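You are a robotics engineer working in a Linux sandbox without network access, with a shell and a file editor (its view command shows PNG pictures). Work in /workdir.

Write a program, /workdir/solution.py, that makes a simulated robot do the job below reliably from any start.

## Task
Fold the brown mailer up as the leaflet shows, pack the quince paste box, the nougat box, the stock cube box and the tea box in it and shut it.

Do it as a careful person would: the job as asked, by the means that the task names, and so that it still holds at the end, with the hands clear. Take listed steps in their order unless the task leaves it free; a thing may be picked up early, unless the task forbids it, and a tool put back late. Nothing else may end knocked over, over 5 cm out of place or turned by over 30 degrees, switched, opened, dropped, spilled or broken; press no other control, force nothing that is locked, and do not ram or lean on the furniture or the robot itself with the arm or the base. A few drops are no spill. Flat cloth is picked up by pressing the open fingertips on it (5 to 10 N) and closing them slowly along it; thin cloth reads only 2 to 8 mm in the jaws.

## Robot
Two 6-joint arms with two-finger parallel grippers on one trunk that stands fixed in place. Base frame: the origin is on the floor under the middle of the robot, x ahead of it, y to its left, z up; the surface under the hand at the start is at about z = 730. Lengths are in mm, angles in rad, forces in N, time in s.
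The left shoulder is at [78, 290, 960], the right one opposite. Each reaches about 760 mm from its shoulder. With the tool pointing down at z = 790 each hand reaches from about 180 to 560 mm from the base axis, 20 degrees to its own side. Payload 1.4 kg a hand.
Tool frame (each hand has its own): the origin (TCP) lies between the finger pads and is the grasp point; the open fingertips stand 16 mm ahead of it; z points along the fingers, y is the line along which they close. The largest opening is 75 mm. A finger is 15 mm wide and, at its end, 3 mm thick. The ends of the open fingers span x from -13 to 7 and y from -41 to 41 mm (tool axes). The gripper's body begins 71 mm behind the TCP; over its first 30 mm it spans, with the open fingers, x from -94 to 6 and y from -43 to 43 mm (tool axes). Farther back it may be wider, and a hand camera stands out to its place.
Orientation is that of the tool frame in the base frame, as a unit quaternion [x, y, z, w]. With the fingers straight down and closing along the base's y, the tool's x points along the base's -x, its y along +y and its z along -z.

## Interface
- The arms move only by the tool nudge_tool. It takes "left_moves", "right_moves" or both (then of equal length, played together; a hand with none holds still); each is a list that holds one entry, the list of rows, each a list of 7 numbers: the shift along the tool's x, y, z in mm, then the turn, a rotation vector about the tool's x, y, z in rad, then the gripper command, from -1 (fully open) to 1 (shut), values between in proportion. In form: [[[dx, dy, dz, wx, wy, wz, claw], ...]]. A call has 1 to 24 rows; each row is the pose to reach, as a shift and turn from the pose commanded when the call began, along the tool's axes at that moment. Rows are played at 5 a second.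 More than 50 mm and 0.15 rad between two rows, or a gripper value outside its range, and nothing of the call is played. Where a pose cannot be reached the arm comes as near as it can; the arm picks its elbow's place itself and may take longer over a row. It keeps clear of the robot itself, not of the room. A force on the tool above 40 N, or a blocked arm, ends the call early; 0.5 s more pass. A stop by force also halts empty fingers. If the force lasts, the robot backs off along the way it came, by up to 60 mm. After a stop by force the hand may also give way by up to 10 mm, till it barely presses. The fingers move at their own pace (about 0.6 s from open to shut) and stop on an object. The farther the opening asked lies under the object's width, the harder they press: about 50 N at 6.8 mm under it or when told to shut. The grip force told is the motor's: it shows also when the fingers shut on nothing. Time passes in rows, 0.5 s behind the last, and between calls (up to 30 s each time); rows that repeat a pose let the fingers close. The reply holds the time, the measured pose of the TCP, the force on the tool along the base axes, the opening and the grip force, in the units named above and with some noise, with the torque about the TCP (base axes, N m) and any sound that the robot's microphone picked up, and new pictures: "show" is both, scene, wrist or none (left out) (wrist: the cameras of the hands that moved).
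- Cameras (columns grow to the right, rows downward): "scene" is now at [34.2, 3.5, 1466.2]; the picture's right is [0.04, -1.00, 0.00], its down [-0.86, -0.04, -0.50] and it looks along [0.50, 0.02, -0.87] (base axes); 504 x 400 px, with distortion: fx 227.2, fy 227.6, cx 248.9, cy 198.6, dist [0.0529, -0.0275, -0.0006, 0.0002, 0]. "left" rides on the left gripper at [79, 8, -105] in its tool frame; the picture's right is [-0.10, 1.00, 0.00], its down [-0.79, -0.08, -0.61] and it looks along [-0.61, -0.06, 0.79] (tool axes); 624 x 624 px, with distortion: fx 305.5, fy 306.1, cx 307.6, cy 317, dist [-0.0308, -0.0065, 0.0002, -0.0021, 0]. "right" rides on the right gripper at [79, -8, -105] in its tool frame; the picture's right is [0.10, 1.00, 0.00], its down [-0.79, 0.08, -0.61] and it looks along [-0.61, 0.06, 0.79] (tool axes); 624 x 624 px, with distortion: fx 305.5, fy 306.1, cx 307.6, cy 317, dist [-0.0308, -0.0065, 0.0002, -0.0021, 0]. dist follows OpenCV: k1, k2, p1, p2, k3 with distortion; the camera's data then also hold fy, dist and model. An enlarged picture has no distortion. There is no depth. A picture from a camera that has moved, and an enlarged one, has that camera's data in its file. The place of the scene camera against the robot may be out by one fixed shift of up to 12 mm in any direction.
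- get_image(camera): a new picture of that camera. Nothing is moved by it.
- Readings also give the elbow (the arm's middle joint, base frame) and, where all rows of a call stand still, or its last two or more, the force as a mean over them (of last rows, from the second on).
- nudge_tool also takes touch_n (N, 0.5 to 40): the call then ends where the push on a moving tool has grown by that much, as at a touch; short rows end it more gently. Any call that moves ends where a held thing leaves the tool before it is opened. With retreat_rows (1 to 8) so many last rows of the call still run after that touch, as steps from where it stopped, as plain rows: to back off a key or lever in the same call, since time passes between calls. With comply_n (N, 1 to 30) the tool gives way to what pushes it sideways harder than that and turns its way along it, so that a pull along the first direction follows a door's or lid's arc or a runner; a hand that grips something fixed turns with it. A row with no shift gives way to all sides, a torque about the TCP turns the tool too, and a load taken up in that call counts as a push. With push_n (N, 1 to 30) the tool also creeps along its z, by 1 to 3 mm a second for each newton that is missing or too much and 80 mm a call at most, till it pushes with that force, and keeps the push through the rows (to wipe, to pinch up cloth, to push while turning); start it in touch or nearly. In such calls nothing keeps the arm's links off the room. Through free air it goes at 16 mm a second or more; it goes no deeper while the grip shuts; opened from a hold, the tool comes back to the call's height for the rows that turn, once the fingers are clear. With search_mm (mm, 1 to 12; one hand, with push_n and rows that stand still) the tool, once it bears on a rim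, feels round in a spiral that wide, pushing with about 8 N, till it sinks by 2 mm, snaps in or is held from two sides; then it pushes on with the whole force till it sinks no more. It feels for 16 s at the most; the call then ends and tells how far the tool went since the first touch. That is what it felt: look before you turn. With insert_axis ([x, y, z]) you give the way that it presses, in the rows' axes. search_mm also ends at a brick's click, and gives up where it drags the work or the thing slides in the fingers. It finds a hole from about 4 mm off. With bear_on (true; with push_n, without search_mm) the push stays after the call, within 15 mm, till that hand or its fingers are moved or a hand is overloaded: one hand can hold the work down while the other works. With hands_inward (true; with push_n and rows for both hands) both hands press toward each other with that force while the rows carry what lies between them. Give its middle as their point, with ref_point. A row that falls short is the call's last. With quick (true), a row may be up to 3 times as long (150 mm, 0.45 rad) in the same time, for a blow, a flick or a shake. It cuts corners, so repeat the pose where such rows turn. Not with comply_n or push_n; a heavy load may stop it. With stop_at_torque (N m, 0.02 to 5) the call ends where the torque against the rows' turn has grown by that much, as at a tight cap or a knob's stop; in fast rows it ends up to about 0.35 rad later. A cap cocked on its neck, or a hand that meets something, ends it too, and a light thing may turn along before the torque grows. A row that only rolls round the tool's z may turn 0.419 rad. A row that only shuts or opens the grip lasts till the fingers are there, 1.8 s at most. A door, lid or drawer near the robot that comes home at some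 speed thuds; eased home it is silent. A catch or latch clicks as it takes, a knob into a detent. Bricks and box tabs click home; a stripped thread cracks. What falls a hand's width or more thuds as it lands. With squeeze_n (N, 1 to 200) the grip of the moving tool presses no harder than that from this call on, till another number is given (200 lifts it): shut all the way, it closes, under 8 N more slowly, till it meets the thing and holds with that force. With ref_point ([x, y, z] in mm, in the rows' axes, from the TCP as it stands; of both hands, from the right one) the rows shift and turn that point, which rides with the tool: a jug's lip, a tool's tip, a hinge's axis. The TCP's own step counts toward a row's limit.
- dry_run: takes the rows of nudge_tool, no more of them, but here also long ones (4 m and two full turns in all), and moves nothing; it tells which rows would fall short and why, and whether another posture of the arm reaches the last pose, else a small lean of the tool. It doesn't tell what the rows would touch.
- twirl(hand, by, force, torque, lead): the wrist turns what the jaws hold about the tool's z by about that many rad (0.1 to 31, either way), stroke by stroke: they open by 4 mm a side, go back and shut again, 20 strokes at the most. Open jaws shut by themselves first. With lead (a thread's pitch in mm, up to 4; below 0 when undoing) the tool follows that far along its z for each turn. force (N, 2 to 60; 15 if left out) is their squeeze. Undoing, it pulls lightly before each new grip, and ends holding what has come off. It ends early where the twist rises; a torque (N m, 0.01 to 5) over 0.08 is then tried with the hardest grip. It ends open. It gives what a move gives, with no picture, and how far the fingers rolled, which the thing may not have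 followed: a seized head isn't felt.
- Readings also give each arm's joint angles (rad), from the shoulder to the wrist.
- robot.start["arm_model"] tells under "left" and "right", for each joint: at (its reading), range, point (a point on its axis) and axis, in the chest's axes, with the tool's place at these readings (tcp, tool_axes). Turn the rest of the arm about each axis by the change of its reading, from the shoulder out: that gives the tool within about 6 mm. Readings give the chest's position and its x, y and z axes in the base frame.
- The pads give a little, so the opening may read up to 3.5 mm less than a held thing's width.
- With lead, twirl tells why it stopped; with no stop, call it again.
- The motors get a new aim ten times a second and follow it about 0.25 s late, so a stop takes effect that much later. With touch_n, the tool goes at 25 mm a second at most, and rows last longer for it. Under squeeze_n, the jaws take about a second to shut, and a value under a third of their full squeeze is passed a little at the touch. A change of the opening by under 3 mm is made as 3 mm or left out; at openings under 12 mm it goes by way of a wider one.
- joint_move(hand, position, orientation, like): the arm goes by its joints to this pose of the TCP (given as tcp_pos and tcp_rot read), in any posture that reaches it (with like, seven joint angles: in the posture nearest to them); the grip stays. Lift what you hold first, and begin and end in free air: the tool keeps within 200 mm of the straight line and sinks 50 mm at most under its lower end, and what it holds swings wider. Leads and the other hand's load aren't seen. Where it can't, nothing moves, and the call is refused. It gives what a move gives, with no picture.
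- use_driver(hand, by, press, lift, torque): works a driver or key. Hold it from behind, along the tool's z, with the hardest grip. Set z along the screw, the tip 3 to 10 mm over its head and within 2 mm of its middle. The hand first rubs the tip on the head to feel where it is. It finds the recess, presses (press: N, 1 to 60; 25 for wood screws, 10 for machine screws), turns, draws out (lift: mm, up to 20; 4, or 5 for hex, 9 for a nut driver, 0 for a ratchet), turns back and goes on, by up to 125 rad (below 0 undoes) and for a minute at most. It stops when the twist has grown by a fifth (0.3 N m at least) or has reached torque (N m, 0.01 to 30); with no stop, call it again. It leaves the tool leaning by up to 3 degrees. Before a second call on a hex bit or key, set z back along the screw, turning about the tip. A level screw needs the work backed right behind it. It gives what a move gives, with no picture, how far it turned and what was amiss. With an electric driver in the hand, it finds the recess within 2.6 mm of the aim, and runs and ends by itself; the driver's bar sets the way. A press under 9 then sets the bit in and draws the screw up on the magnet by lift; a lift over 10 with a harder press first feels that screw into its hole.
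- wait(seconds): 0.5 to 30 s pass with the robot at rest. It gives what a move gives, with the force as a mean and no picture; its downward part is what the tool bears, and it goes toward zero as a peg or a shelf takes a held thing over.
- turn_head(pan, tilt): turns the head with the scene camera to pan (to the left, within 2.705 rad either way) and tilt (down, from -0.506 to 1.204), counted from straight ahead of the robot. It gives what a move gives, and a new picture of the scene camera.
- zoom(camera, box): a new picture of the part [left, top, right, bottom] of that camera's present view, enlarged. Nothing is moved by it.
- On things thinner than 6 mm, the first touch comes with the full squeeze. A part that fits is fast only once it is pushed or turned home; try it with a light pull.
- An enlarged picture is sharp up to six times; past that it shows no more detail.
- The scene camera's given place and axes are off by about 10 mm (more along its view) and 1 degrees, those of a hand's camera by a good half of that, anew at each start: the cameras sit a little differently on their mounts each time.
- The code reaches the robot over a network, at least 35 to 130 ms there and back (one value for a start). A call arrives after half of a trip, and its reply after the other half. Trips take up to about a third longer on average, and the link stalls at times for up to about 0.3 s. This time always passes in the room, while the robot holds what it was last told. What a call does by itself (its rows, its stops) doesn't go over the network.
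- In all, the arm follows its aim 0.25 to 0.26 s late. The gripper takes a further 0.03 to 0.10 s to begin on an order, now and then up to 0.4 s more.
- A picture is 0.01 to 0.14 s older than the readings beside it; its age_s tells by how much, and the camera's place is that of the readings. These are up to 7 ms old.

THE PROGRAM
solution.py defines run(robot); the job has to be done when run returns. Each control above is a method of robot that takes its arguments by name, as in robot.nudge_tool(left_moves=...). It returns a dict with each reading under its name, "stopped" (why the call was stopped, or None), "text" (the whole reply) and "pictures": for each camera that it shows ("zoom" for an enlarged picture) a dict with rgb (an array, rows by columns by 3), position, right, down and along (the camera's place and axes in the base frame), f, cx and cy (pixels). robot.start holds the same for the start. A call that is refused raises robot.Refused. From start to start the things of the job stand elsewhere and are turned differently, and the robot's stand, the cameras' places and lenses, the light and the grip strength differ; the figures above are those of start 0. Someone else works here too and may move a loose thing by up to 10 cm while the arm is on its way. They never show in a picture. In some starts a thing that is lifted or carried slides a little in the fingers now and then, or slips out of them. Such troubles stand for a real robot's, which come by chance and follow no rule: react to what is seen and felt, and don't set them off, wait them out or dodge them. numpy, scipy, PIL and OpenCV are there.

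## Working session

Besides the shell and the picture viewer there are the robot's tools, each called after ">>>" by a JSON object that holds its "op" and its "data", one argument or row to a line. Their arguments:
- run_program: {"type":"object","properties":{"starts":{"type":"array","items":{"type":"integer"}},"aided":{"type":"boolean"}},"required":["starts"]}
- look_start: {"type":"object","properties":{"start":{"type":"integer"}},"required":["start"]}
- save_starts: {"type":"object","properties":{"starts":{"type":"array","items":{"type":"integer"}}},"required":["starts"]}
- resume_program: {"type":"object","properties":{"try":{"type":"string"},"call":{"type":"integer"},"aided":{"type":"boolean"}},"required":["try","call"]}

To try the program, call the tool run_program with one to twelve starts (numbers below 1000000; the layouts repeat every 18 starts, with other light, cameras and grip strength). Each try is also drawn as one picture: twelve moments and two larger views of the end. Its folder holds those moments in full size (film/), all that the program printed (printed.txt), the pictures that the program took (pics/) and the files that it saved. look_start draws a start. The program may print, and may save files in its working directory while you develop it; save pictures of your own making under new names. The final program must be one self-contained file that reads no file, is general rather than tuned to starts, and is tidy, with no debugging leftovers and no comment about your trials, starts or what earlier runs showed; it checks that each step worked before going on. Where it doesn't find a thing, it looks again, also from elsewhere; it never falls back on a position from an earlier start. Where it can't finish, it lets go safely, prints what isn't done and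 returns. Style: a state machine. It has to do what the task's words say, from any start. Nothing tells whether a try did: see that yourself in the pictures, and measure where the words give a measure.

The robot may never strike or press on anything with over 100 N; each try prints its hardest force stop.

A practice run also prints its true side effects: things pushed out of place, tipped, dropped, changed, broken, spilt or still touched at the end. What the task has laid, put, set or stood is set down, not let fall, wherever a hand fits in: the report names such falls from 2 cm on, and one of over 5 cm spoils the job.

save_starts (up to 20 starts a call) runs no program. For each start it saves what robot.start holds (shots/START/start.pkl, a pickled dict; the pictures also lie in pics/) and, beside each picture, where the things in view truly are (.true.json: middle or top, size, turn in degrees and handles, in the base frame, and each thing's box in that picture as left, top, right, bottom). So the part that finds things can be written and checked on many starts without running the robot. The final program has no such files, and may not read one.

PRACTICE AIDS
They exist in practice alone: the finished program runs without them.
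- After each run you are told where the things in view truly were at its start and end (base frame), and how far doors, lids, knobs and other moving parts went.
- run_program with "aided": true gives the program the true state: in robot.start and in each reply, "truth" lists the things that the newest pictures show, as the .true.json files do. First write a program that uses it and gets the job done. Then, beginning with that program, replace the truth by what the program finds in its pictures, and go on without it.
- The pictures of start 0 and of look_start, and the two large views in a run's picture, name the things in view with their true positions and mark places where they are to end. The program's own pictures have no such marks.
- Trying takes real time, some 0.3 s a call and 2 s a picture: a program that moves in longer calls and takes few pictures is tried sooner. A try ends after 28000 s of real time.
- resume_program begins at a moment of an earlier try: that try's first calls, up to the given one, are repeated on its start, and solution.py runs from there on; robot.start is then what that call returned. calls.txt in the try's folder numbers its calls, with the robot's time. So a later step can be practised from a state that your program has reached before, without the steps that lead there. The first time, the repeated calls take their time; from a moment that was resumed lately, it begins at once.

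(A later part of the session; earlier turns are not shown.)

```bash
cd /workdir; ls; ls dev; wc -l dev/*.py; ls runs | tail -5
```

```text
__pycache__
dev
pics
runs
shots
solution.py
start0
a_math.py
b_arm.py
build.sh
c_rig.py
d_view.py
e1.py
e2.py
e_blank.py
e_room.py
f_boxes.py
f_cal.py
g_job0.py
kin.py
lib.py
m1.py
m2.py
mklib.sh
mot0.py
r1.py
r2.py
r3.py
r4.py
r5.py
r6.py
vis0.py
x1.py
x10.py
x11.py
x12.py
x13.py
x14.py
x15.py
x16.py
x17.py
x18.py
x19.py
x2.py
x20.py
x21.py
x22.py
x3.py
x4.py
x5.py
x6.py
x7.py
x8.py
x9.py
y_prim.py
y_roll.py
y_shift.py
y_side.py
z_dev.py
   102 dev/a_math.py
   141 dev/b_arm.py
   158 dev/c_rig.py
    66 dev/d_view.py
    13 dev/e1.py
    29 dev/e2.py
   143 dev/e_blank.py
    15 dev/e_room.py
    37 dev/f_boxes.py
    54 dev/f_cal.py
   106 dev/g_job0.py
    59 dev/kin.py
   716 dev/lib.py
    20 dev/m1.py
    17 dev/m2.py
    41 dev/mot0.py
    19 dev/r1.py
    13 dev/r2.py
    16 dev/r3.py
     9 dev/r4.py
    11 dev/r5.py
    14 dev/r6.py
    98 dev/vis0.py
    29 dev/x1.py
    25 dev/x10.py
    25 dev/x11.py
    21 dev/x12.py
    32 dev/x13.py
    27 dev/x14.py
    41 dev/x15.py
    27 dev/x16.py
    21 dev/x17.py
    30 dev/x18.py
    33 dev/x19.py
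    24 dev/x2.py
    13 dev/x20.py
    17 dev/x21.py
    10 dev/x22.py
    28 dev/x3.py
    42 dev/x4.py
    22 dev/x5.py
    26 dev/x6.py
    43 dev/x7.py
    35 dev/x8.py
    49 dev/x9.py
    45 dev/y_prim.py
    21 dev/y_roll.py
    19 dev/y_shift.py
    67 dev/y_side.py
    68 dev/z_dev.py
  2737 total
038_start11
039_start11
040_start11
041_start11
042_start11
```

```bash
cd /workdir/dev; cat build.sh mklib.sh a_math.py b_arm.py c_rig.py
```

```text
cd /workdir/dev; cat a_math.py b_arm.py c_rig.py d_view.py e_blank.py e_room.py f_cal.py f_boxes.py "$@" > ../solution.py; python3 -m py_compile ../solution.py
cd /workdir/dev; cat a_math.py b_arm.py c_rig.py d_view.py e_blank.py e_room.py f_cal.py f_boxes.py > lib.py
import math

import cv2
import numpy as np
from scipy.ndimage import map_coordinates
from scipy.optimize import least_squares
from scipy.spatial.transform import Rotation

TABLE = 730.0
UP = np.array([0.0, 0.0, 1.0])
DOWN = np.diag([-1.0, 1.0, -1.0])
SIDE = {"left": 1, "right": -1}
OTHER = {"left": "right", "right": "left"}


# ---------------------------------------------------------------- geometry

def unit(v):
    v = np.asarray(v, float)
    return v / np.linalg.norm(v)


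def rot(v):
    """Rotation matrix of a rotation vector."""
    return cv2.Rodrigues(np.array(v, float))[0]


def log(R):
    """Rotation vector of a rotation matrix."""
    w = np.array([R[2, 1] - R[1, 2], R[0, 2] - R[2, 0], R[1, 0] - R[0, 1]]) / 2
    s, c = math.sqrt(w @ w), (R[0, 0] + R[1, 1] + R[2, 2] - 1) / 2
    if c < -0.9:
        return Rotation.from_matrix(R).as_rotvec()
    return w if s < 1e-9 else w * (math.atan2(s, c) / s)


def pose(R=None, p=(0, 0, 0)):
    T = np.eye(4)
    if R is not None:
        T[:3, :3] = R
    T[:3, 3] = p
    return T


def inv(T):
    return pose(T[:3, :3].T, -T[:3, :3].T @ T[:3, 3])


def carry(T, P):
    return np.asarray(P, float) @ T[:3, :3].T + T[:3, 3]


def twist(x):
    return pose(rot(x[3:]), x[:3])


def hinge(point, axis, angle):
    R = rot(axis * angle)
    return pose(R, point - R @ point)


def shifted(T, d):
    return pose(T[:3, :3], T[:3, 3] + d)


def blend(A, B, t):
    return pose(rot(log(B[:3, :3] @ A[:3, :3].T) * t) @ A[:3, :3], A[:3, 3] * (1 - t) + B[:3, 3] * t)


def gap(A, B):
    """Distance and angle between two poses."""
    return np.linalg.norm(A[:3, 3] - B[:3, 3]), np.linalg.norm(log(A[:3, :3].T @ B[:3, :3]))


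def axes(z, x=None, y=None):
    """Orientation with this z axis and, as nearly as possible, this x or y axis."""
    z = unit(z)
    if x is None:
        x = np.cross(y, z)
    x = unit(x - z * np.dot(x, z))
    return np.c_[x, np.cross(z, x), z]


def flat_pose(x, y, yaw, z):
    return pose(rot([0, 0, yaw]), (x, y, z))


def yaw_of(T):
    return math.atan2(T[1, 0], T[0, 0])


def wrap(a):
    return (a + math.pi) % (2 * math.pi) - math.pi


def cosd(a):
    return math.cos(math.radians(a))


def sind(a):
    return math.sin(math.radians(a))


# ---------------------------------------------------------------- one arm

JOINTS = [0, 1, 3, 4, 5, 6]
REST = np.array([0, 0, np.pi / 2, 0, np.pi / 2, 0])
LINK_MASS = np.array([0.15, 1.47, 0.98, 0.46, 0.35, 0.75])
LINK_CENTRE = np.array([[10, 0, 21], [20, 0, 173], [150, 0, 359], [325, 0, 411], [350, 0, 365], [430, 0, 361.0]])
FLEX = np.radians([0, 0.08, 0, 0.52, 0.9, 0])       # give of each joint under gravity, per N m
STIFFNESS = np.array([80, 80, 80, 10, 10, 10.0])    # of the motors, in N m per rad
FRICTION = np.radians([0.18, 0.55, 0.42, 0.32, 0.42, 0.3])   # how far each joint trails its aim


def read_pose(reply, hand):
    return pose(Rotation.from_quat(reply[hand + "_tcp_rot"]).as_matrix(), reply[hand + "_tcp_pos"])


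def camera_pose(picture):
    return pose(np.c_[unit(picture["right"]), unit(picture["down"]), unit(picture["along"])], picture["position"])


class Arm:
    """Kinematics of an arm as its motors read it, and as it truly is once calibrated."""

    def __init__(self, hand, start):
        self.hand, self.side = hand, SIDE[hand]
        model = start["arm_model"][hand]
        chest = pose(np.array(start["chest axes"]).T.round(), np.round(start["chest position"]))
        at = np.array(model["at"])[JOINTS]
        self.low, self.high = np.array(model["range"])[JOINTS].T
        self.points = carry(chest, np.array(model["point"])[JOINTS])
        self.axes = np.array([unit(a) for a in np.array(model["axis"])[JOINTS]])
        self.tip = chest @ pose(axes(model["tool_axes"][2], x=np.array(model["tool_axes"][0])), model["tcp"])
        links = self.links(2 * REST - at)
        self.points = np.array([carry(L, p) for L, p in zip(links, self.points)])
        self.axes = np.array([(L[:3, :3] @ a).round() for L, a in zip(links, self.axes)])
        self.tip = links[-1] @ self.tip
        self.tip[:3, :3] = self.tip[:3, :3].round()
        self.root = pose(None, self.points[0])
        self.mount = inv(self.nominal(at)) @ camera_pose(start["pictures"][hand])
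        self.set_errors(np.zeros(22))
        self.q = at                                 # the joints as wanted
        self.aim = read_pose(start, hand)           # the pose last commanded
        self.lead = np.zeros(6)                     # the way each joint last went, -1 to 1
        self.force = np.zeros(6)                    # the force and moment that the fingertips are to exert
        self.sent = at                              # the joints last aimed at, friction aside
        self.opening = float(np.clip(start[hand + "_gripper_width"], 0, 75))

    def set_errors(self, x):
        self.errors = np.array(x)
        self.base = self.root @ twist(x[0:6]) @ inv(self.root)
        self.offset = np.r_[0, x[6:10], 0]
        self.flange = twist(x[10:16])
        self.lens = self.mount @ twist(x[16:22])

    def links(self, q):
        T, out = np.eye(4), []
        for point, axis, angle in zip(self.points, self.axes, q - REST):
            T = T @ hinge(point, axis, angle)
            out.append(T)
        return out

    def nominal(self, q):
        return self.links(q)[-1] @ self.tip

    def sag(self, q):
        L = np.array(self.links(q))
        R, t = L[:, :3, :3], L[:, :3, 3]
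        centre = np.einsum("nij,nj->ni", R, LINK_CENTRE + self.points[0]) + t
        point, axis = np.einsum("nij,nj->ni", R, self.points) + t, np.einsum("nij,nj->ni", R, self.axes)
        weight = LINK_MASS * 9.81e-3
        lever = np.cumsum((centre * weight[:, None])[::-1], 0)[::-1] - point * np.cumsum(weight[::-1])[::-1, None]
        return FLEX * (axis[:, 1] * lever[:, 0] - axis[:, 0] * lever[:, 1])

    def tool(self, q=None):
        q = self.q if q is None else q
        return self.base @ self.nominal(q + self.offset + self.sag(q)) @ self.flange

    def jacobian(self, L, at):
        axis = np.einsum("nij,nj->ni", L[:, :3, :3], self.axes)
        point = np.einsum("nij,nj->ni", L[:, :3, :3], self.points) + L[:, :3, 3]
        return np.cross(axis, at - point).T, axis.T

    def strain(self, q, force):
        """How far the joints have to be aimed past q for the fingertips to exert this force (N) and moment (N mm)."""
        if not force.any():
            return np.zeros(6)
        L = np.array(self.links(q))
        return np.vstack(self.jacobian(L, carry(L[-1] @ self.tip, (0, 0, 16)))).T @ force / 1000 / STIFFNESS

    def descend(self, goal, q, steps=40):
        """Joints that bring the nominal chain to the goal, and the miss in mm."""
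        scale = np.array([1, 1, 1, 200, 200, 200.0])
        for _ in range(steps):
            L = np.array(self.links(q))
            T = L[-1] @ self.tip
            miss = np.r_[goal[:3, 3] - T[:3, 3], log(goal[:3, :3] @ T[:3, :3].T)] * scale
            if np.abs(miss).max() < 0.02:
                break
            J = np.vstack(self.jacobian(L, T[:3, 3])) * scale[:, None]
            step = np.linalg.solve(J.T @ J + 20 * np.eye(6), J.T @ miss)
            q = np.clip(q + step * min(1, 0.4 / np.abs(step).max()), self.low + 0.03, self.high - 0.03)
        return q, np.linalg.norm(miss)

    def solve(self, T, q=None):
        """Joint readings at which the tool truly has the pose T, and the miss in mm."""
        goal = inv(self.base) @ T @ inv(self.flange)
        if q is None:
            wrist = carry(goal, (-44, 0, -166)) - self.points[0]
            turn = -self.side * math.atan2(wrist[1], wrist[0])
            q = np.array([turn, 0.6, 1.5, 0.6, 1.57, 0])
            q[5] = min(np.linspace(-1.8, 1.8, 5), key=lambda r: gap(self.nominal(np.r_[q[:5], r]), goal)[1])
        else:
            q = q + self.offset
        bent, miss = self.descend(goal, q)
        q = bent - self.offset - self.sag(bent - self.offset)
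        return q, miss + 200 * np.abs(q - np.clip(q, self.low + 0.02, self.high - 0.02)).sum()

    def balls(self, q, opening):
        """Balls (x, y, z, radius) that stand for the hand, its camera, the wrist and the forearm."""
        L = [self.base @ T for T in self.links(q + self.offset)]
        tool, w = L[5] @ self.tip @ self.flange, opening / 2
        finger = [(0, 1, 12, 5), (-6, 3, 0, 10), (-14, 6, -18, 14), (-10, 12, -45, 17), (-45, 12, -45, 17), (-78, 13, -56, 16)]
        hand = [(x, s * (y + w), z, r) for x, y, z, r in finger for s in (1, -1)]
        hand += [(x, y, -76, 20) for x in (-10, -44, -78) for y in (-29, 0, 29)]
        hand += [(-44, 0, z, 33) for z in (-105, -135, -170)] + [(x, 0, -105, 8) for x in (5, 25, 45, 62)]
        hand = np.array(hand + [(79, 8 * self.side, -105, 18)], float)
        elbow, wrist, knuckle = carry(L[2], self.points[2]), carry(L[2], self.points[3]), self.points[4]
        rest = [(*carry(L[3], knuckle + UP * h), 38) for h in (0, 28)] + [(*wrist, 48)]
        rest += [(*carry(L[3], knuckle + (-40, 0, -10)), 38)] + [(*(wrist + (elbow - wrist) * t), 48) for t in (0.25, 0.5, 0.75)]
        return np.r_[np.c_[carry(tool, hand[:, :3]), hand[:, 3]], rest]

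    def read_joints(self, reply):
        """The joints in a reply, refined by the more finely given poses of the tool and its camera."""
        q = np.array(reply[self.hand + "_joint angles"])[JOINTS]
        T = self.nominal(q)
        T[:3, 3] = reply[self.hand + "_tcp_pos"]
        picture = reply.get("pictures", {}).get(self.hand)
        if picture:
            T[:3, :3] = camera_pose(picture)[:3, :3] @ self.mount[:3, :3].T
        return self.descend(T, q, 3)[0]


# ---------------------------------------------------------------- both arms

class Trouble(Exception):
    """A step did not go as planned."""


def body_room(balls):
    """Clearance of the balls from the plate that carries the arms."""
    outside = np.c_[balls[:, 0] - 160, np.abs(balls[:, 2] - 842) - 12].clip(0)
    return (np.linalg.norm(outside, axis=1) - balls[:, 3]).min()


def room_between(a, b):
    return (np.linalg.norm(a[:, None, :3] - b[None, :, :3], axis=2) - a[:, None, 3] - b[None, :, 3]).min()


def wrench(force):
    """A force, with or without a moment, as six numbers."""
    return np.r_[force, np.zeros(6 - len(force))]


class Track:
    """A motion of one hand under construction: rows of joint readings, finger opening and fingertip force."""

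    def __init__(self, arm):
        self.arm, self.rows = arm, []
        self.q, self.opening, self.force = arm.q, arm.opening, arm.force

    def add(self, q, opening=None, force=None):
        self.q = q
        self.opening = self.opening if opening is None else opening
        self.force = self.force if force is None else wrench(force)
        self.rows.append((self.q, self.opening, self.force))
        return self

    def hold(self, rows=1, opening=None):
        for _ in range(rows):
            self.add(self.q, opening)
        return self

    def press(self, force, rows=3):
        """Changes the force evenly, staying in place."""
        for f in np.linspace(self.force, wrench(force), rows + 1)[1:]:
            self.add(self.q, force=f)
        return self

    def line(self, *poses, step=30.0, turn=0.11, opening=None, force=None):
        """Straight lines through the poses; the opening and the force change evenly along the first one."""
        for B in poses:
            A, first = self.arm.tool(self.q), np.r_[self.opening, self.force]
            last = np.r_[self.opening if opening is None else opening, self.force if force is None else wrench(force)]
            distance, angle = gap(A, B)
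            n = max(1, math.ceil(max(distance / step, angle / turn) - 1e-3))
            for i in range(1, n + 1):
                q, miss = self.arm.solve(blend(A, B, i / n), self.q)
                if miss > 3:
                    raise Trouble(f"the {self.arm.hand} hand cannot reach {B[:3, 3].round()}")
                now = first + (last - first) * i / n
                self.add(q, now[0], now[1:])
        return self

    def swing(self, goal, opening=None):
        """A move joint by joint to a pose or to joint readings."""
        if np.shape(goal) == (4, 4):
            T = goal
            goal, miss = self.arm.solve(T)
            if miss > 3:
                raise Trouble(f"the {self.arm.hand} hand cannot reach {T[:3, 3].round()}")
        first = self.q
        tools = [self.arm.nominal(first + (goal - first) * t) for t in np.linspace(0, 1, 9)]
        pace = max(max(d / 38, a / 0.115) for d, a in (gap(A, B) for A, B in zip(tools, tools[1:])))
        n = max(1, math.ceil(8 * max(pace, np.abs(goal - first).max() / 8 / 0.2)))
        for i in range(1, n + 1):
            self.add(first + (goal - first) * i / n, opening)
        return self


class Rig:
    """Sends tracks to the robot, making up for joint friction, and takes pictures."""

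    def __init__(self, robot):
        self.robot, self.reply = robot, robot.start
        self.arms = {hand: Arm(hand, robot.start) for hand in SIDE}
        self.scene = {k: v for k, v in robot.start["pictures"]["scene"].items() if k != "rgb"}
        self.size = robot.start["pictures"]["scene"]["rgb"].shape[1::-1]
        self.eye = camera_pose(self.scene)

    def track(self, hand):
        return Track(self.arms[hand])

    def play(self, *tracks, **options):
        """Plays the tracks together; raises Trouble where a call is stopped or falls short."""
        tracks = [t for t in tracks if t.rows]
        sent = [t.arm.aim for t in tracks]
        rows = self.aims(tracks)
        for first in range(0, len(rows), 24):
            part, moves = rows[first:first + 24], {}
            for k, track in enumerate(tracks):
                steps = [(inv(sent[k]) @ row[k][0], row[k][1]) for row in part]
                moves[track.arm.hand + "_moves"] = [[[*D[:3, 3].tolist(), *log(D[:3, :3]).tolist(), 1 - w / 37.5] for D, w in steps]]
                sent[k] = part[-1][k][0]
            extra = {k: v for k, v in options.items() if k != "show" or first + 24 >= len(rows)}
            self.reply = self.robot.nudge_tool(**moves, **extra)
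            if self.reply["stopped"] or "out of reach" in self.reply["text"]:
                for track in tracks:
                    self.take_over(track.arm)
                short = [line for line in self.reply["text"].split("\n") if "out of reach" in line]
                raise Trouble(f"a move was cut short: {self.reply['stopped'] or short[0]}")
        return self.reply

    @staticmethod
    def aims(tracks):
        """Row by row, the pose and opening to command for each track, in steps that a row may take."""
        rows = []
        for i in range(max((len(t.rows) for t in tracks), default=0)):
            before = [t.arm.aim for t in tracks]
            for track in tracks:
                arm = track.arm
                arm.q, arm.opening, arm.force = track.rows[min(i, len(track.rows) - 1)]
                q = arm.q + arm.strain(arm.q, arm.force)
                arm.lead = np.clip(arm.lead + (q - arm.sent) / (0.5 * FRICTION), -1, 1)
                arm.sent, arm.aim = q, arm.nominal(q + FRICTION * arm.lead)
            n = math.ceil(max(max(d / 48, a / 0.143, 1) for d, a in (gap(A, t.arm.aim) for A, t in zip(before, tracks))))
            rows += [[(blend(A, t.arm.aim, j / n), t.arm.opening) for A, t in zip(before, tracks)] for j in range(1, n + 1)]
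        return rows

    def take_over(self, arm):
        """Goes on from where the arm reads to be."""
        arm.q, arm.aim = arm.read_joints(self.reply), read_pose(self.reply, arm.hand)
        arm.sent, arm.lead, arm.force = arm.q, np.zeros(6), np.zeros(6)

    def where(self, hand):
        """The true pose of the tool by the last readings."""
        arm = self.arms[hand]
        return arm.tool(arm.read_joints(self.reply))

    def lag(self, hand):
        """How far the tool is from where it is wanted."""
        return self.where(hand)[:3, 3] - self.arms[hand].tool()[:3, 3]

    def look(self, points, margin=20.0):
        """An enlarged scene picture that holds these points."""
        corners = np.concatenate([np.reshape(points, (-1, 3)) + d for d in np.r_[np.eye(3), -np.eye(3)] * margin])
        xy = project(self.scene, self.eye, corners)
        size = np.array(self.size, float)
        half = size / 2 * np.clip((np.ptp(xy, axis=0) / size).max(), 1 / 6, 1)
        middle = np.clip((xy.min(0) + xy.max(0)) / 2, half, size - half)
        box = np.r_[middle - half, middle + half].round().astype(int).tolist()
        return View(self.robot.zoom(camera="scene", box=box)["pictures"]["zoom"], self.eye)

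    def hand_view(self, hand):
        """The picture of that hand's camera in the last reply."""
        arm = self.arms[hand]
        view = View(self.reply["pictures"][hand], self.where(hand) @ arm.lens)
        view.joints = arm.read_joints(self.reply)
        return view
```

```bash
cd /workdir/dev; cat d_view.py e_blank.py e_room.py f_cal.py f_boxes.py
```

```text
# ---------------------------------------------------------------- pictures

TINTS = {"card": (0.20, 0.305), "quince paste box": (0.54, 0.13), "nougat box": (-0.16, -0.25),
         "stock cube box": (0.25, 1.0), "tea box": (-0.26, 0.32)}   # log red/green, log green/blue against the table


def project(lens, camera, P):
    X = (np.asarray(P, float) - camera[:3, 3]) @ camera[:3, :3]
    z = np.maximum(X[..., 2], 5)
    x, y = X[..., 0] / z, X[..., 1] / z
    if lens.get("dist") is not None:
        k1, k2, p1, p2, k3 = lens["dist"]
        r = np.minimum(x * x + y * y, 2.5)
        g = 1 + r * (k1 + r * (k2 + r * k3))
        x, y = x * g + 2 * p1 * x * y + p2 * (r + 2 * x * x), y * g + p1 * (r + 2 * y * y) + 2 * p2 * x * y
    return np.stack([x * lens["f"] + lens["cx"], y * lens.get("fy", lens["f"]) + lens["cy"]], -1)


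def sample(image, xy):
    return map_coordinates(image, [xy[..., 1], xy[..., 0]], order=1, mode="nearest")


class View:
    """A picture with the true pose of its camera."""

    def __init__(self, picture, camera):
        self.lens = {k: picture[k] for k in ("f", "fy", "cx", "cy", "dist") if k in picture}
        self.rgb, self.camera = picture["rgb"], camera
        self.height, self.width = self.rgb.shape[:2]
        smooth = cv2.GaussianBlur(self.rgb.astype("f4"), (0, 0), 0.7)
        self.grey, self.warmth = smooth.mean(2), smooth[..., 0] - smooth[..., 2]
        logs = np.log(smooth + 4)
        self.chroma = logs[..., :2] - logs[..., 1:]
        self.white = None

    def project(self, P, camera=None):
        return project(self.lens, self.camera if camera is None else camera, P)

    def inside(self, xy, border=3):
        x, y = xy[..., 0], xy[..., 1]
        return (x > border) & (x < self.width - 1 - border) & (y > border) & (y < self.height - 1 - border)

    def balance(self):
        """The tint of the table: that of the commonest colourless, not too dark pixels."""
        if self.white is None:
            chroma = self.chroma[::3, ::3][self.grey[::3, ::3] > 0.6 * np.median(self.grey)]
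            chroma = chroma[chroma.sum(1) < np.percentile(chroma.sum(1), 8) + 0.25]
            self.white = np.median(chroma, 0)
        return self.white

    def likeness(self, tint):
        """Per pixel, 1 for this tint and 0 for colourless or other tints."""
        tint, chroma = np.array(tint, "f4"), self.chroma - self.balance()
        size = np.linalg.norm(tint)
        along = chroma @ tint / size ** 2
        across = np.abs(chroma[..., 0] * tint[1] - chroma[..., 1] * tint[0]) / size
        return (np.clip((along - 0.35) / 0.3, 0, 1) * np.clip((2.1 - along) / 0.3, 0, 1)
                * np.clip((0.10 + 0.12 * size - across) / 0.05, 0, 1)).astype("f4")

    def from_above(self, image, x, y, z):
        """The image laid on a level plane; rows follow x and columns y."""
        X, Y = np.meshgrid(x, y, indexing="ij")
        xy = self.project(np.stack([X, Y, np.full(X.shape, z)], -1)).astype("f4")
        return cv2.remap(image, xy[..., 0], xy[..., 1], cv2.INTER_LINEAR)


# ---------------------------------------------------------------- the mailer

HALF = 1.4                                          # half the thickness of the card


def mirror(points, u=1, v=1):
    return [(a * u, b * v) for a, b in points]


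def make_panels():
    """name: (parent, point on the crease, crease axis, outline), with u to the right and v toward the lid."""
    ear = [(95, 59.5), (143.5, 59.5), (147.2, 63.2), (147.2, 95.2), (122.3, 109.3), (95, 110.8)]
    wing = [(87.5, 116.5), (95.5, 117.8), (103.3, 121.5), (109.8, 126.8), (119.5, 137.4), (127.5, 149),
            (135.2, 163.6), (135.2, 200.5), (87.5, 216.8)]
    tuck = [(82.5, 223.3), (82.5, 253), (81.2, 260.5), (75.2, 269), (68.4, 273), (60, 274.6)]
    front = [(95, -56.5), (95, -112.9), (10.8, -112.9), (8.8, -106.8), (4, -102.5)]
    outer = [(98.2, 56.5), (104, 57.9), (155.4, 57.9)]
    top = [(155.4, 53.6), (162.2, 53.6)]
    inner = [(162.2, 53.6), (217, 50.6), (217, 40.3), (219.9, 38), (219.9, 20.5), (217, 18.3)]
    panels = {
        "base": (None, None, None, [(-98.2, -56.5), (98.2, -56.5), (98.2, 56.5), (-98.2, 56.5)]),
        "front": ("base", (0, -56.5), (-1, 0), front + mirror(front, -1)[::-1]),
        "back": ("base", (0, 56.5), (1, 0), [(-95, 56.5), (95, 56.5), (95, 113.8), (-95, 113.8)]),
        "lid": ("back", (0, 113.8), (1, 0), [(-87.5, 113.8), (87.5, 113.8), (87.5, 223.3), (-87.5, 223.3)]),
        "tuck": ("lid", (0, 223.3), (1, 0), tuck + mirror(tuck, -1)[::-1])}
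    for hand, side in SIDE.items():
        s = -side
        panels[hand + " front ear"] = ("front", (95 * s, 0), (0, -s), mirror(ear, s, -1))
        panels[hand + " back ear"] = ("back", (95 * s, 0), (0, -s), mirror(ear, s))
        panels[hand + " wing"] = ("lid", (87.1 * s, 0), (0, -s), mirror(wing, s))
        parent = "base"
        for name, half in ((" outer", outer), (" top", top), (" inner", inner)):
            panels[hand + name] = (parent, (half[0][0] * s, 0), (0, -s), mirror(half, s) + mirror(half, s, -1)[::-1])
            parent = hand + name
    return panels


PANELS = make_panels()


def panel_poses(base, angles):
    """For each panel, the transform from the flat blank to the room; angles in degrees."""
    poses = {"base": base}
    for name, (parent, point, axis, _) in PANELS.items():
        if parent:
            fold = hinge(np.r_[point, 0.0], np.r_[axis, 0.0], math.radians(angles.get(name, 0)))
            poses[name] = poses[parent] @ fold
    return poses


def blank_mask(points_per_mm, centre, size, yaw=0.0):
    """The flat blank turned by yaw about a point of it that lies mid-picture; rows follow x."""
    mask = np.zeros((size, size), "u1")
    for _, _, _, outline in PANELS.values():
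        xy = (np.array(outline) - centre) @ rot([0, 0, yaw])[:2, :2].T * points_per_mm + size // 2
        cv2.fillPoly(mask, [xy[:, ::-1].round().astype("i4")], 1)
    return mask


def make_rim():
    """Points on the flat blank's rim, with their outward directions."""
    mask, points, normals = blank_mask(4, (0, 0), 2400), [], []
    for _, _, _, outline in PANELS.values():
        for a, b in zip(np.array(outline, float), np.roll(outline, -1, 0)):
            length = np.linalg.norm(b - a)
            if length < 5:
                continue
            t, count = (b - a) / length, int(length / 4)
            for n in (np.array([t[1], -t[0]]), np.array([-t[1], t[0]])):
                for f in (np.arange(count) + 0.5) / count:
                    p = a + t * (1.5 + f * (length - 3))
                    card = [mask[tuple(((p + n * d) * 4 + 1200).astype(int))] for d in (-1, 1, 2, 4, 6, 8)]
                    if card[0] and not any(card[1:]):
                        points.append([*p, HALF])
                        normals.append([*n, 0])
    return np.array(points), np.array(normals)


RIM, RIM_OUT = make_rim()
BLANK_MIDDLE = np.array([0.0, 60.0])


def find_rim(view, camera, base, reach):
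    """Where the flat blank's rim shows within reach pixels of its expected place."""
    P, N = carry(base, RIM), RIM_OUT @ base[:3, :3].T
    at = view.project(P, camera)
    t = view.project(P + np.cross(N, UP), camera) - at
    n = np.c_[t[:, 1], -t[:, 0]] / (np.linalg.norm(t, axis=1)[:, None] + 1e-9)
    n *= np.sign(((view.project(P + N, camera) - at) * n).sum(1))[:, None]
    s = np.arange(-reach - 3, reach + 3.01, 0.5)
    profile = sample(view.warmth, at[:, None] + s[None, :, None] * n[:, None])
    fall, s = profile[:, :-4] - profile[:, 4:], s[2:-2]
    k = np.argmax((fall * (1 - 0.3 * (s / (reach + 2)) ** 2))[:, 4:-4], 1) + 4
    i, around = np.arange(len(at)), np.arange(-4, 5)
    weight = np.clip(fall[i[:, None], k[:, None] + around] - 0.4 * fall[i, k][:, None], 1e-6, None)
    edge = at + (s[k] + (weight * around * 0.5).sum(1) / weight.sum(1))[:, None] * n
    card, beside = sample(view.grey, edge - 3 * n), sample(view.grey, edge + 3 * n)
    good = view.inside(edge) & (fall[i, k] > 0.1 * card + 3) & (beside > 0.55 * card)
    good &= (P - camera[:3, 3]) @ camera[:3, 2] > 20
    return RIM[good], edge[good], n[good]


def rim_misses(view, camera, base, rim):
    points, edge, n = rim
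    return ((view.project(carry(base, points), camera) - edge) * n).sum(1)


def fit_rim(view, model, spread, reaches):
    """Fits model(x) -> (camera, base) to the rim; x is expected within spread of zero. Gives x and the rim found."""
    x = np.zeros(len(spread))
    for reach in reaches:
        rim = find_rim(view, *model(x), reach)
        if len(rim[0]) < 25:
            return x, tuple(part[:0] for part in rim)
        x = least_squares(lambda x: np.r_[rim_misses(view, *model(x), rim), x / spread * reach / 8], x,
                          loss="cauchy", f_scale=reach / 6, x_scale=spread).x
    good = np.abs(rim_misses(view, *model(x), rim)) < 1
    return x, tuple(part[good] for part in rim)


def spot_blank(view):
    """The rough pose of the flat blank, searched for over the whole table, and how well it matches."""
    x, y = np.arange(-200, 1100, 5.0), np.arange(-900, 900, 5.0)
    card = view.from_above(view.likeness(TINTS["card"]), x, y, TABLE + 2 * HALF)
    best = (-1e9,)
    for yaw in np.radians(np.arange(0, 360, 4)):
        mask = blank_mask(0.2, BLANK_MIDDLE, 111, yaw)
        pattern = (2.0 * mask - cv2.dilate(mask, np.ones((11, 11), "u1"))).astype("f4")
        _, score, _, (j, i) = cv2.minMaxLoc(cv2.matchTemplate(card, pattern, cv2.TM_CCORR))
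        best = max(best, (score / mask.sum(), x[i + 55], y[j + 55], yaw))
    return flat_pose(*best[1:], TABLE + HALF) @ pose(None, (*-BLANK_MIDDLE, 0)), best[0]


def moved(base, x):
    return base @ flat_pose(*x, 0)


def fit_blank(view, base, reaches=(14, 8, 4, 3)):
    """The exact pose of the flat blank near this one, and the share of its rim that was seen there."""
    x, rim = fit_rim(view, lambda x: (view.camera, moved(base, x)), np.array([30, 30, 0.2]), reaches)
    return moved(base, x), len(rim[0]) / len(RIM)



def room_to_panels(balls, poses):
    """For each panel, its clearance from the balls."""
    rooms = {}
    for name, T in poses.items():
        P, a = carry(inv(T), balls[:, :3]), np.array(PANELS[name][3], float)
        edge, to = np.roll(a, -1, 0) - a, P[:, None, :2] - a
        along = np.clip((to * edge).sum(2) / (edge * edge).sum(1), 0, 1)
        beside = np.linalg.norm(to - along[..., None] * edge, axis=2).min(1)
        turn = edge[:, 0] * to[..., 1] - edge[:, 1] * to[..., 0]
        crossing = ((to[..., 1] >= 0) != (to[..., 1] >= edge[:, 1])) & (turn * edge[:, 1] > 0)
        beside[crossing.sum(1) % 2 == 1] = 0
        rooms[name] = (np.hypot(beside, P[:, 2]) - balls[:, 3]).min() - HALF
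    return rooms

# ---------------------------------------------------------------- calibration on the flat blank

ERROR_SPREAD = np.r_[15, 15, 8, np.radians([0.7, 1.2, 1.2]), np.radians([1.5, 1.5, 3, 1.5]),
                     2, 2, 2, np.radians([0.7, 0.7, 2.5]), 5, 5, 9, np.radians([0.5, 0.5, 0.5])]
OPEN_TIPS = np.array([[5.0, -38.8, 16.0], [5.0, 38.8, 16.0]])


def settle_eye(view, base):
    """The scene camera's pose and the blank's that agree with the picture and with the table's height."""
    spread = np.r_[8, 8, 14, np.radians([0.8, 0.8, 0.8]), 60, 60, 0.5]
    x, rim = fit_rim(view, lambda x: (view.camera @ twist(x[:6]), moved(base, x[6:])), spread, (16, 10, 6, 4, 3, 3))
    return view.camera @ twist(x[:6]), moved(base, x[6:]), len(rim[0]) / len(RIM)


def find_tips(arm, views):
    """The pixels of the two open fingertips, which stay dark in all of a hand's pictures."""
    brightest = np.max([v.grey for v in views], 0)
    tips = []
    for guess in project(views[0].lens, arm.mount, OPEN_TIPS):
        x, y = (guess - 25).round().astype(int)
        window = cv2.resize(brightest[y:y + 50, x:x + 50], None, fx=4, fy=4, interpolation=cv2.INTER_CUBIC)
        dark = np.percentile(window, 5)
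        _, labels, stats, _ = cv2.connectedComponentsWithStats((window < dark + 0.35 * (np.median(window) - dark)).astype("u1"))
        rows, columns = np.nonzero(labels == 1 + np.argmax(stats[1:, cv2.CC_STAT_AREA]))
        top = rows < rows.min() + 8
        tips.append(np.array([x, y]) + (np.array([columns[top].mean(), rows.min()]) + 0.5) / 4 - 0.5)
    return np.array(tips)


def calibrate(arm, views):
    """Fits the arm's errors to hand pictures of the flat blank; each view has its joints and the blank's pose."""
    tips, used = find_tips(arm, views), []

    def misses(x):
        arm.set_errors(x)
        parts = [rim_misses(v, arm.tool(v.joints) @ arm.lens, v.base, v.rim) * 6 / math.sqrt(len(v.rim[0])) for v in used]
        tip_miss = project(views[0].lens, arm.lens, OPEN_TIPS) - tips
        return np.concatenate([*parts, tip_miss.ravel() * 3, x / ERROR_SPREAD])

    spread = np.r_[15, 15, 15, 0.06, 0.06, 0.06]
    for _ in range(2):
        for view in views:
            if view in used:
                continue
            camera = arm.tool(view.joints) @ arm.lens
            reaches = (20, 12, 8, 4, 3) if len(used) > 1 else (50, 35, 25, 15, 8, 4, 3)
            view.rim = fit_rim(view, lambda x: (camera @ twist(x), view.base), spread, reaches)[1]
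            if len(view.rim[0]) > 90:
                used.append(view)
                arm.set_errors(least_squares(misses, arm.errors, x_scale=ERROR_SPREAD, max_nfev=6).x)
    worst = max((np.std(rim_misses(v, arm.tool(v.joints) @ arm.lens, v.base, v.rim)) for v in used), default=9)
    return len(used), worst



# ---------------------------------------------------------------- the small boxes

BOXES = {"quince paste box": (80, 52, 19), "tea box": (72, 54, 19), "nougat box": (110, 36, 18), "stock cube box": (74, 50, 18)}


def spot_box(view, name):
    """Roughly where a box of that colour lies, or None."""
    x, y = np.arange(100, 900, 4.0), np.arange(-700, 700, 4.0)
    share = cv2.blur(view.from_above(view.likeness(TINTS[name]), x, y, TABLE + 12), (9, 9))
    _, best, _, (j, i) = cv2.minMaxLoc(share)
    return np.array([x[i], y[j], TABLE]) if best > 0.3 else None


def fit_box(view, name, near):
    """The pose of the middle of the box that lies flat on the level of this point, close to it, or None."""
    length, width, height = BOXES[name]
    x, y, top = near[0] + np.arange(-110, 110.0), near[1] + np.arange(-110, 110.0), near[2] + height
    mask = (view.from_above(view.likeness(TINTS[name]), x, y, top) > 0.5).astype("u1")
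    mask = cv2.morphologyEx(cv2.morphologyEx(mask, cv2.MORPH_OPEN, np.ones((3, 3))), cv2.MORPH_CLOSE, np.ones((11, 11)))
    outlines = cv2.findContours(mask, cv2.RETR_EXTERNAL, cv2.CHAIN_APPROX_SIMPLE)[0]
    if not outlines:
        return None
    hull = cv2.convexHull(max(outlines, key=cv2.contourArea))[:, 0, ::-1] + np.array([x[0], y[0]])
    eye = view.camera[:3, 3]
    flank = (eye[:2] - hull.mean(0)) * height / (eye[2] - near[2])       # where the foot shows, from the top
    best = (np.inf,)
    for yaw in np.radians(np.arange(0, 180, 0.5)):
        R = rot([0, 0, yaw])[:2, :2]
        local, lean = hull @ R, flank @ R
        low, high = local.min(0) - lean.clip(None, 0), local.max(0) - lean.clip(0)
        best = min(best, (np.abs(high - low + 1 - (length, width)).sum() + np.prod(high - low) / 50, yaw, *R @ (low + high) / 2, *high - low + 1))
    _, yaw, cx, cy, *size = best
    if np.abs(np.subtract(size, (length, width))).max() > 7:
        return None
    return flat_pose(cx, cy, yaw, near[2] + height / 2)
```

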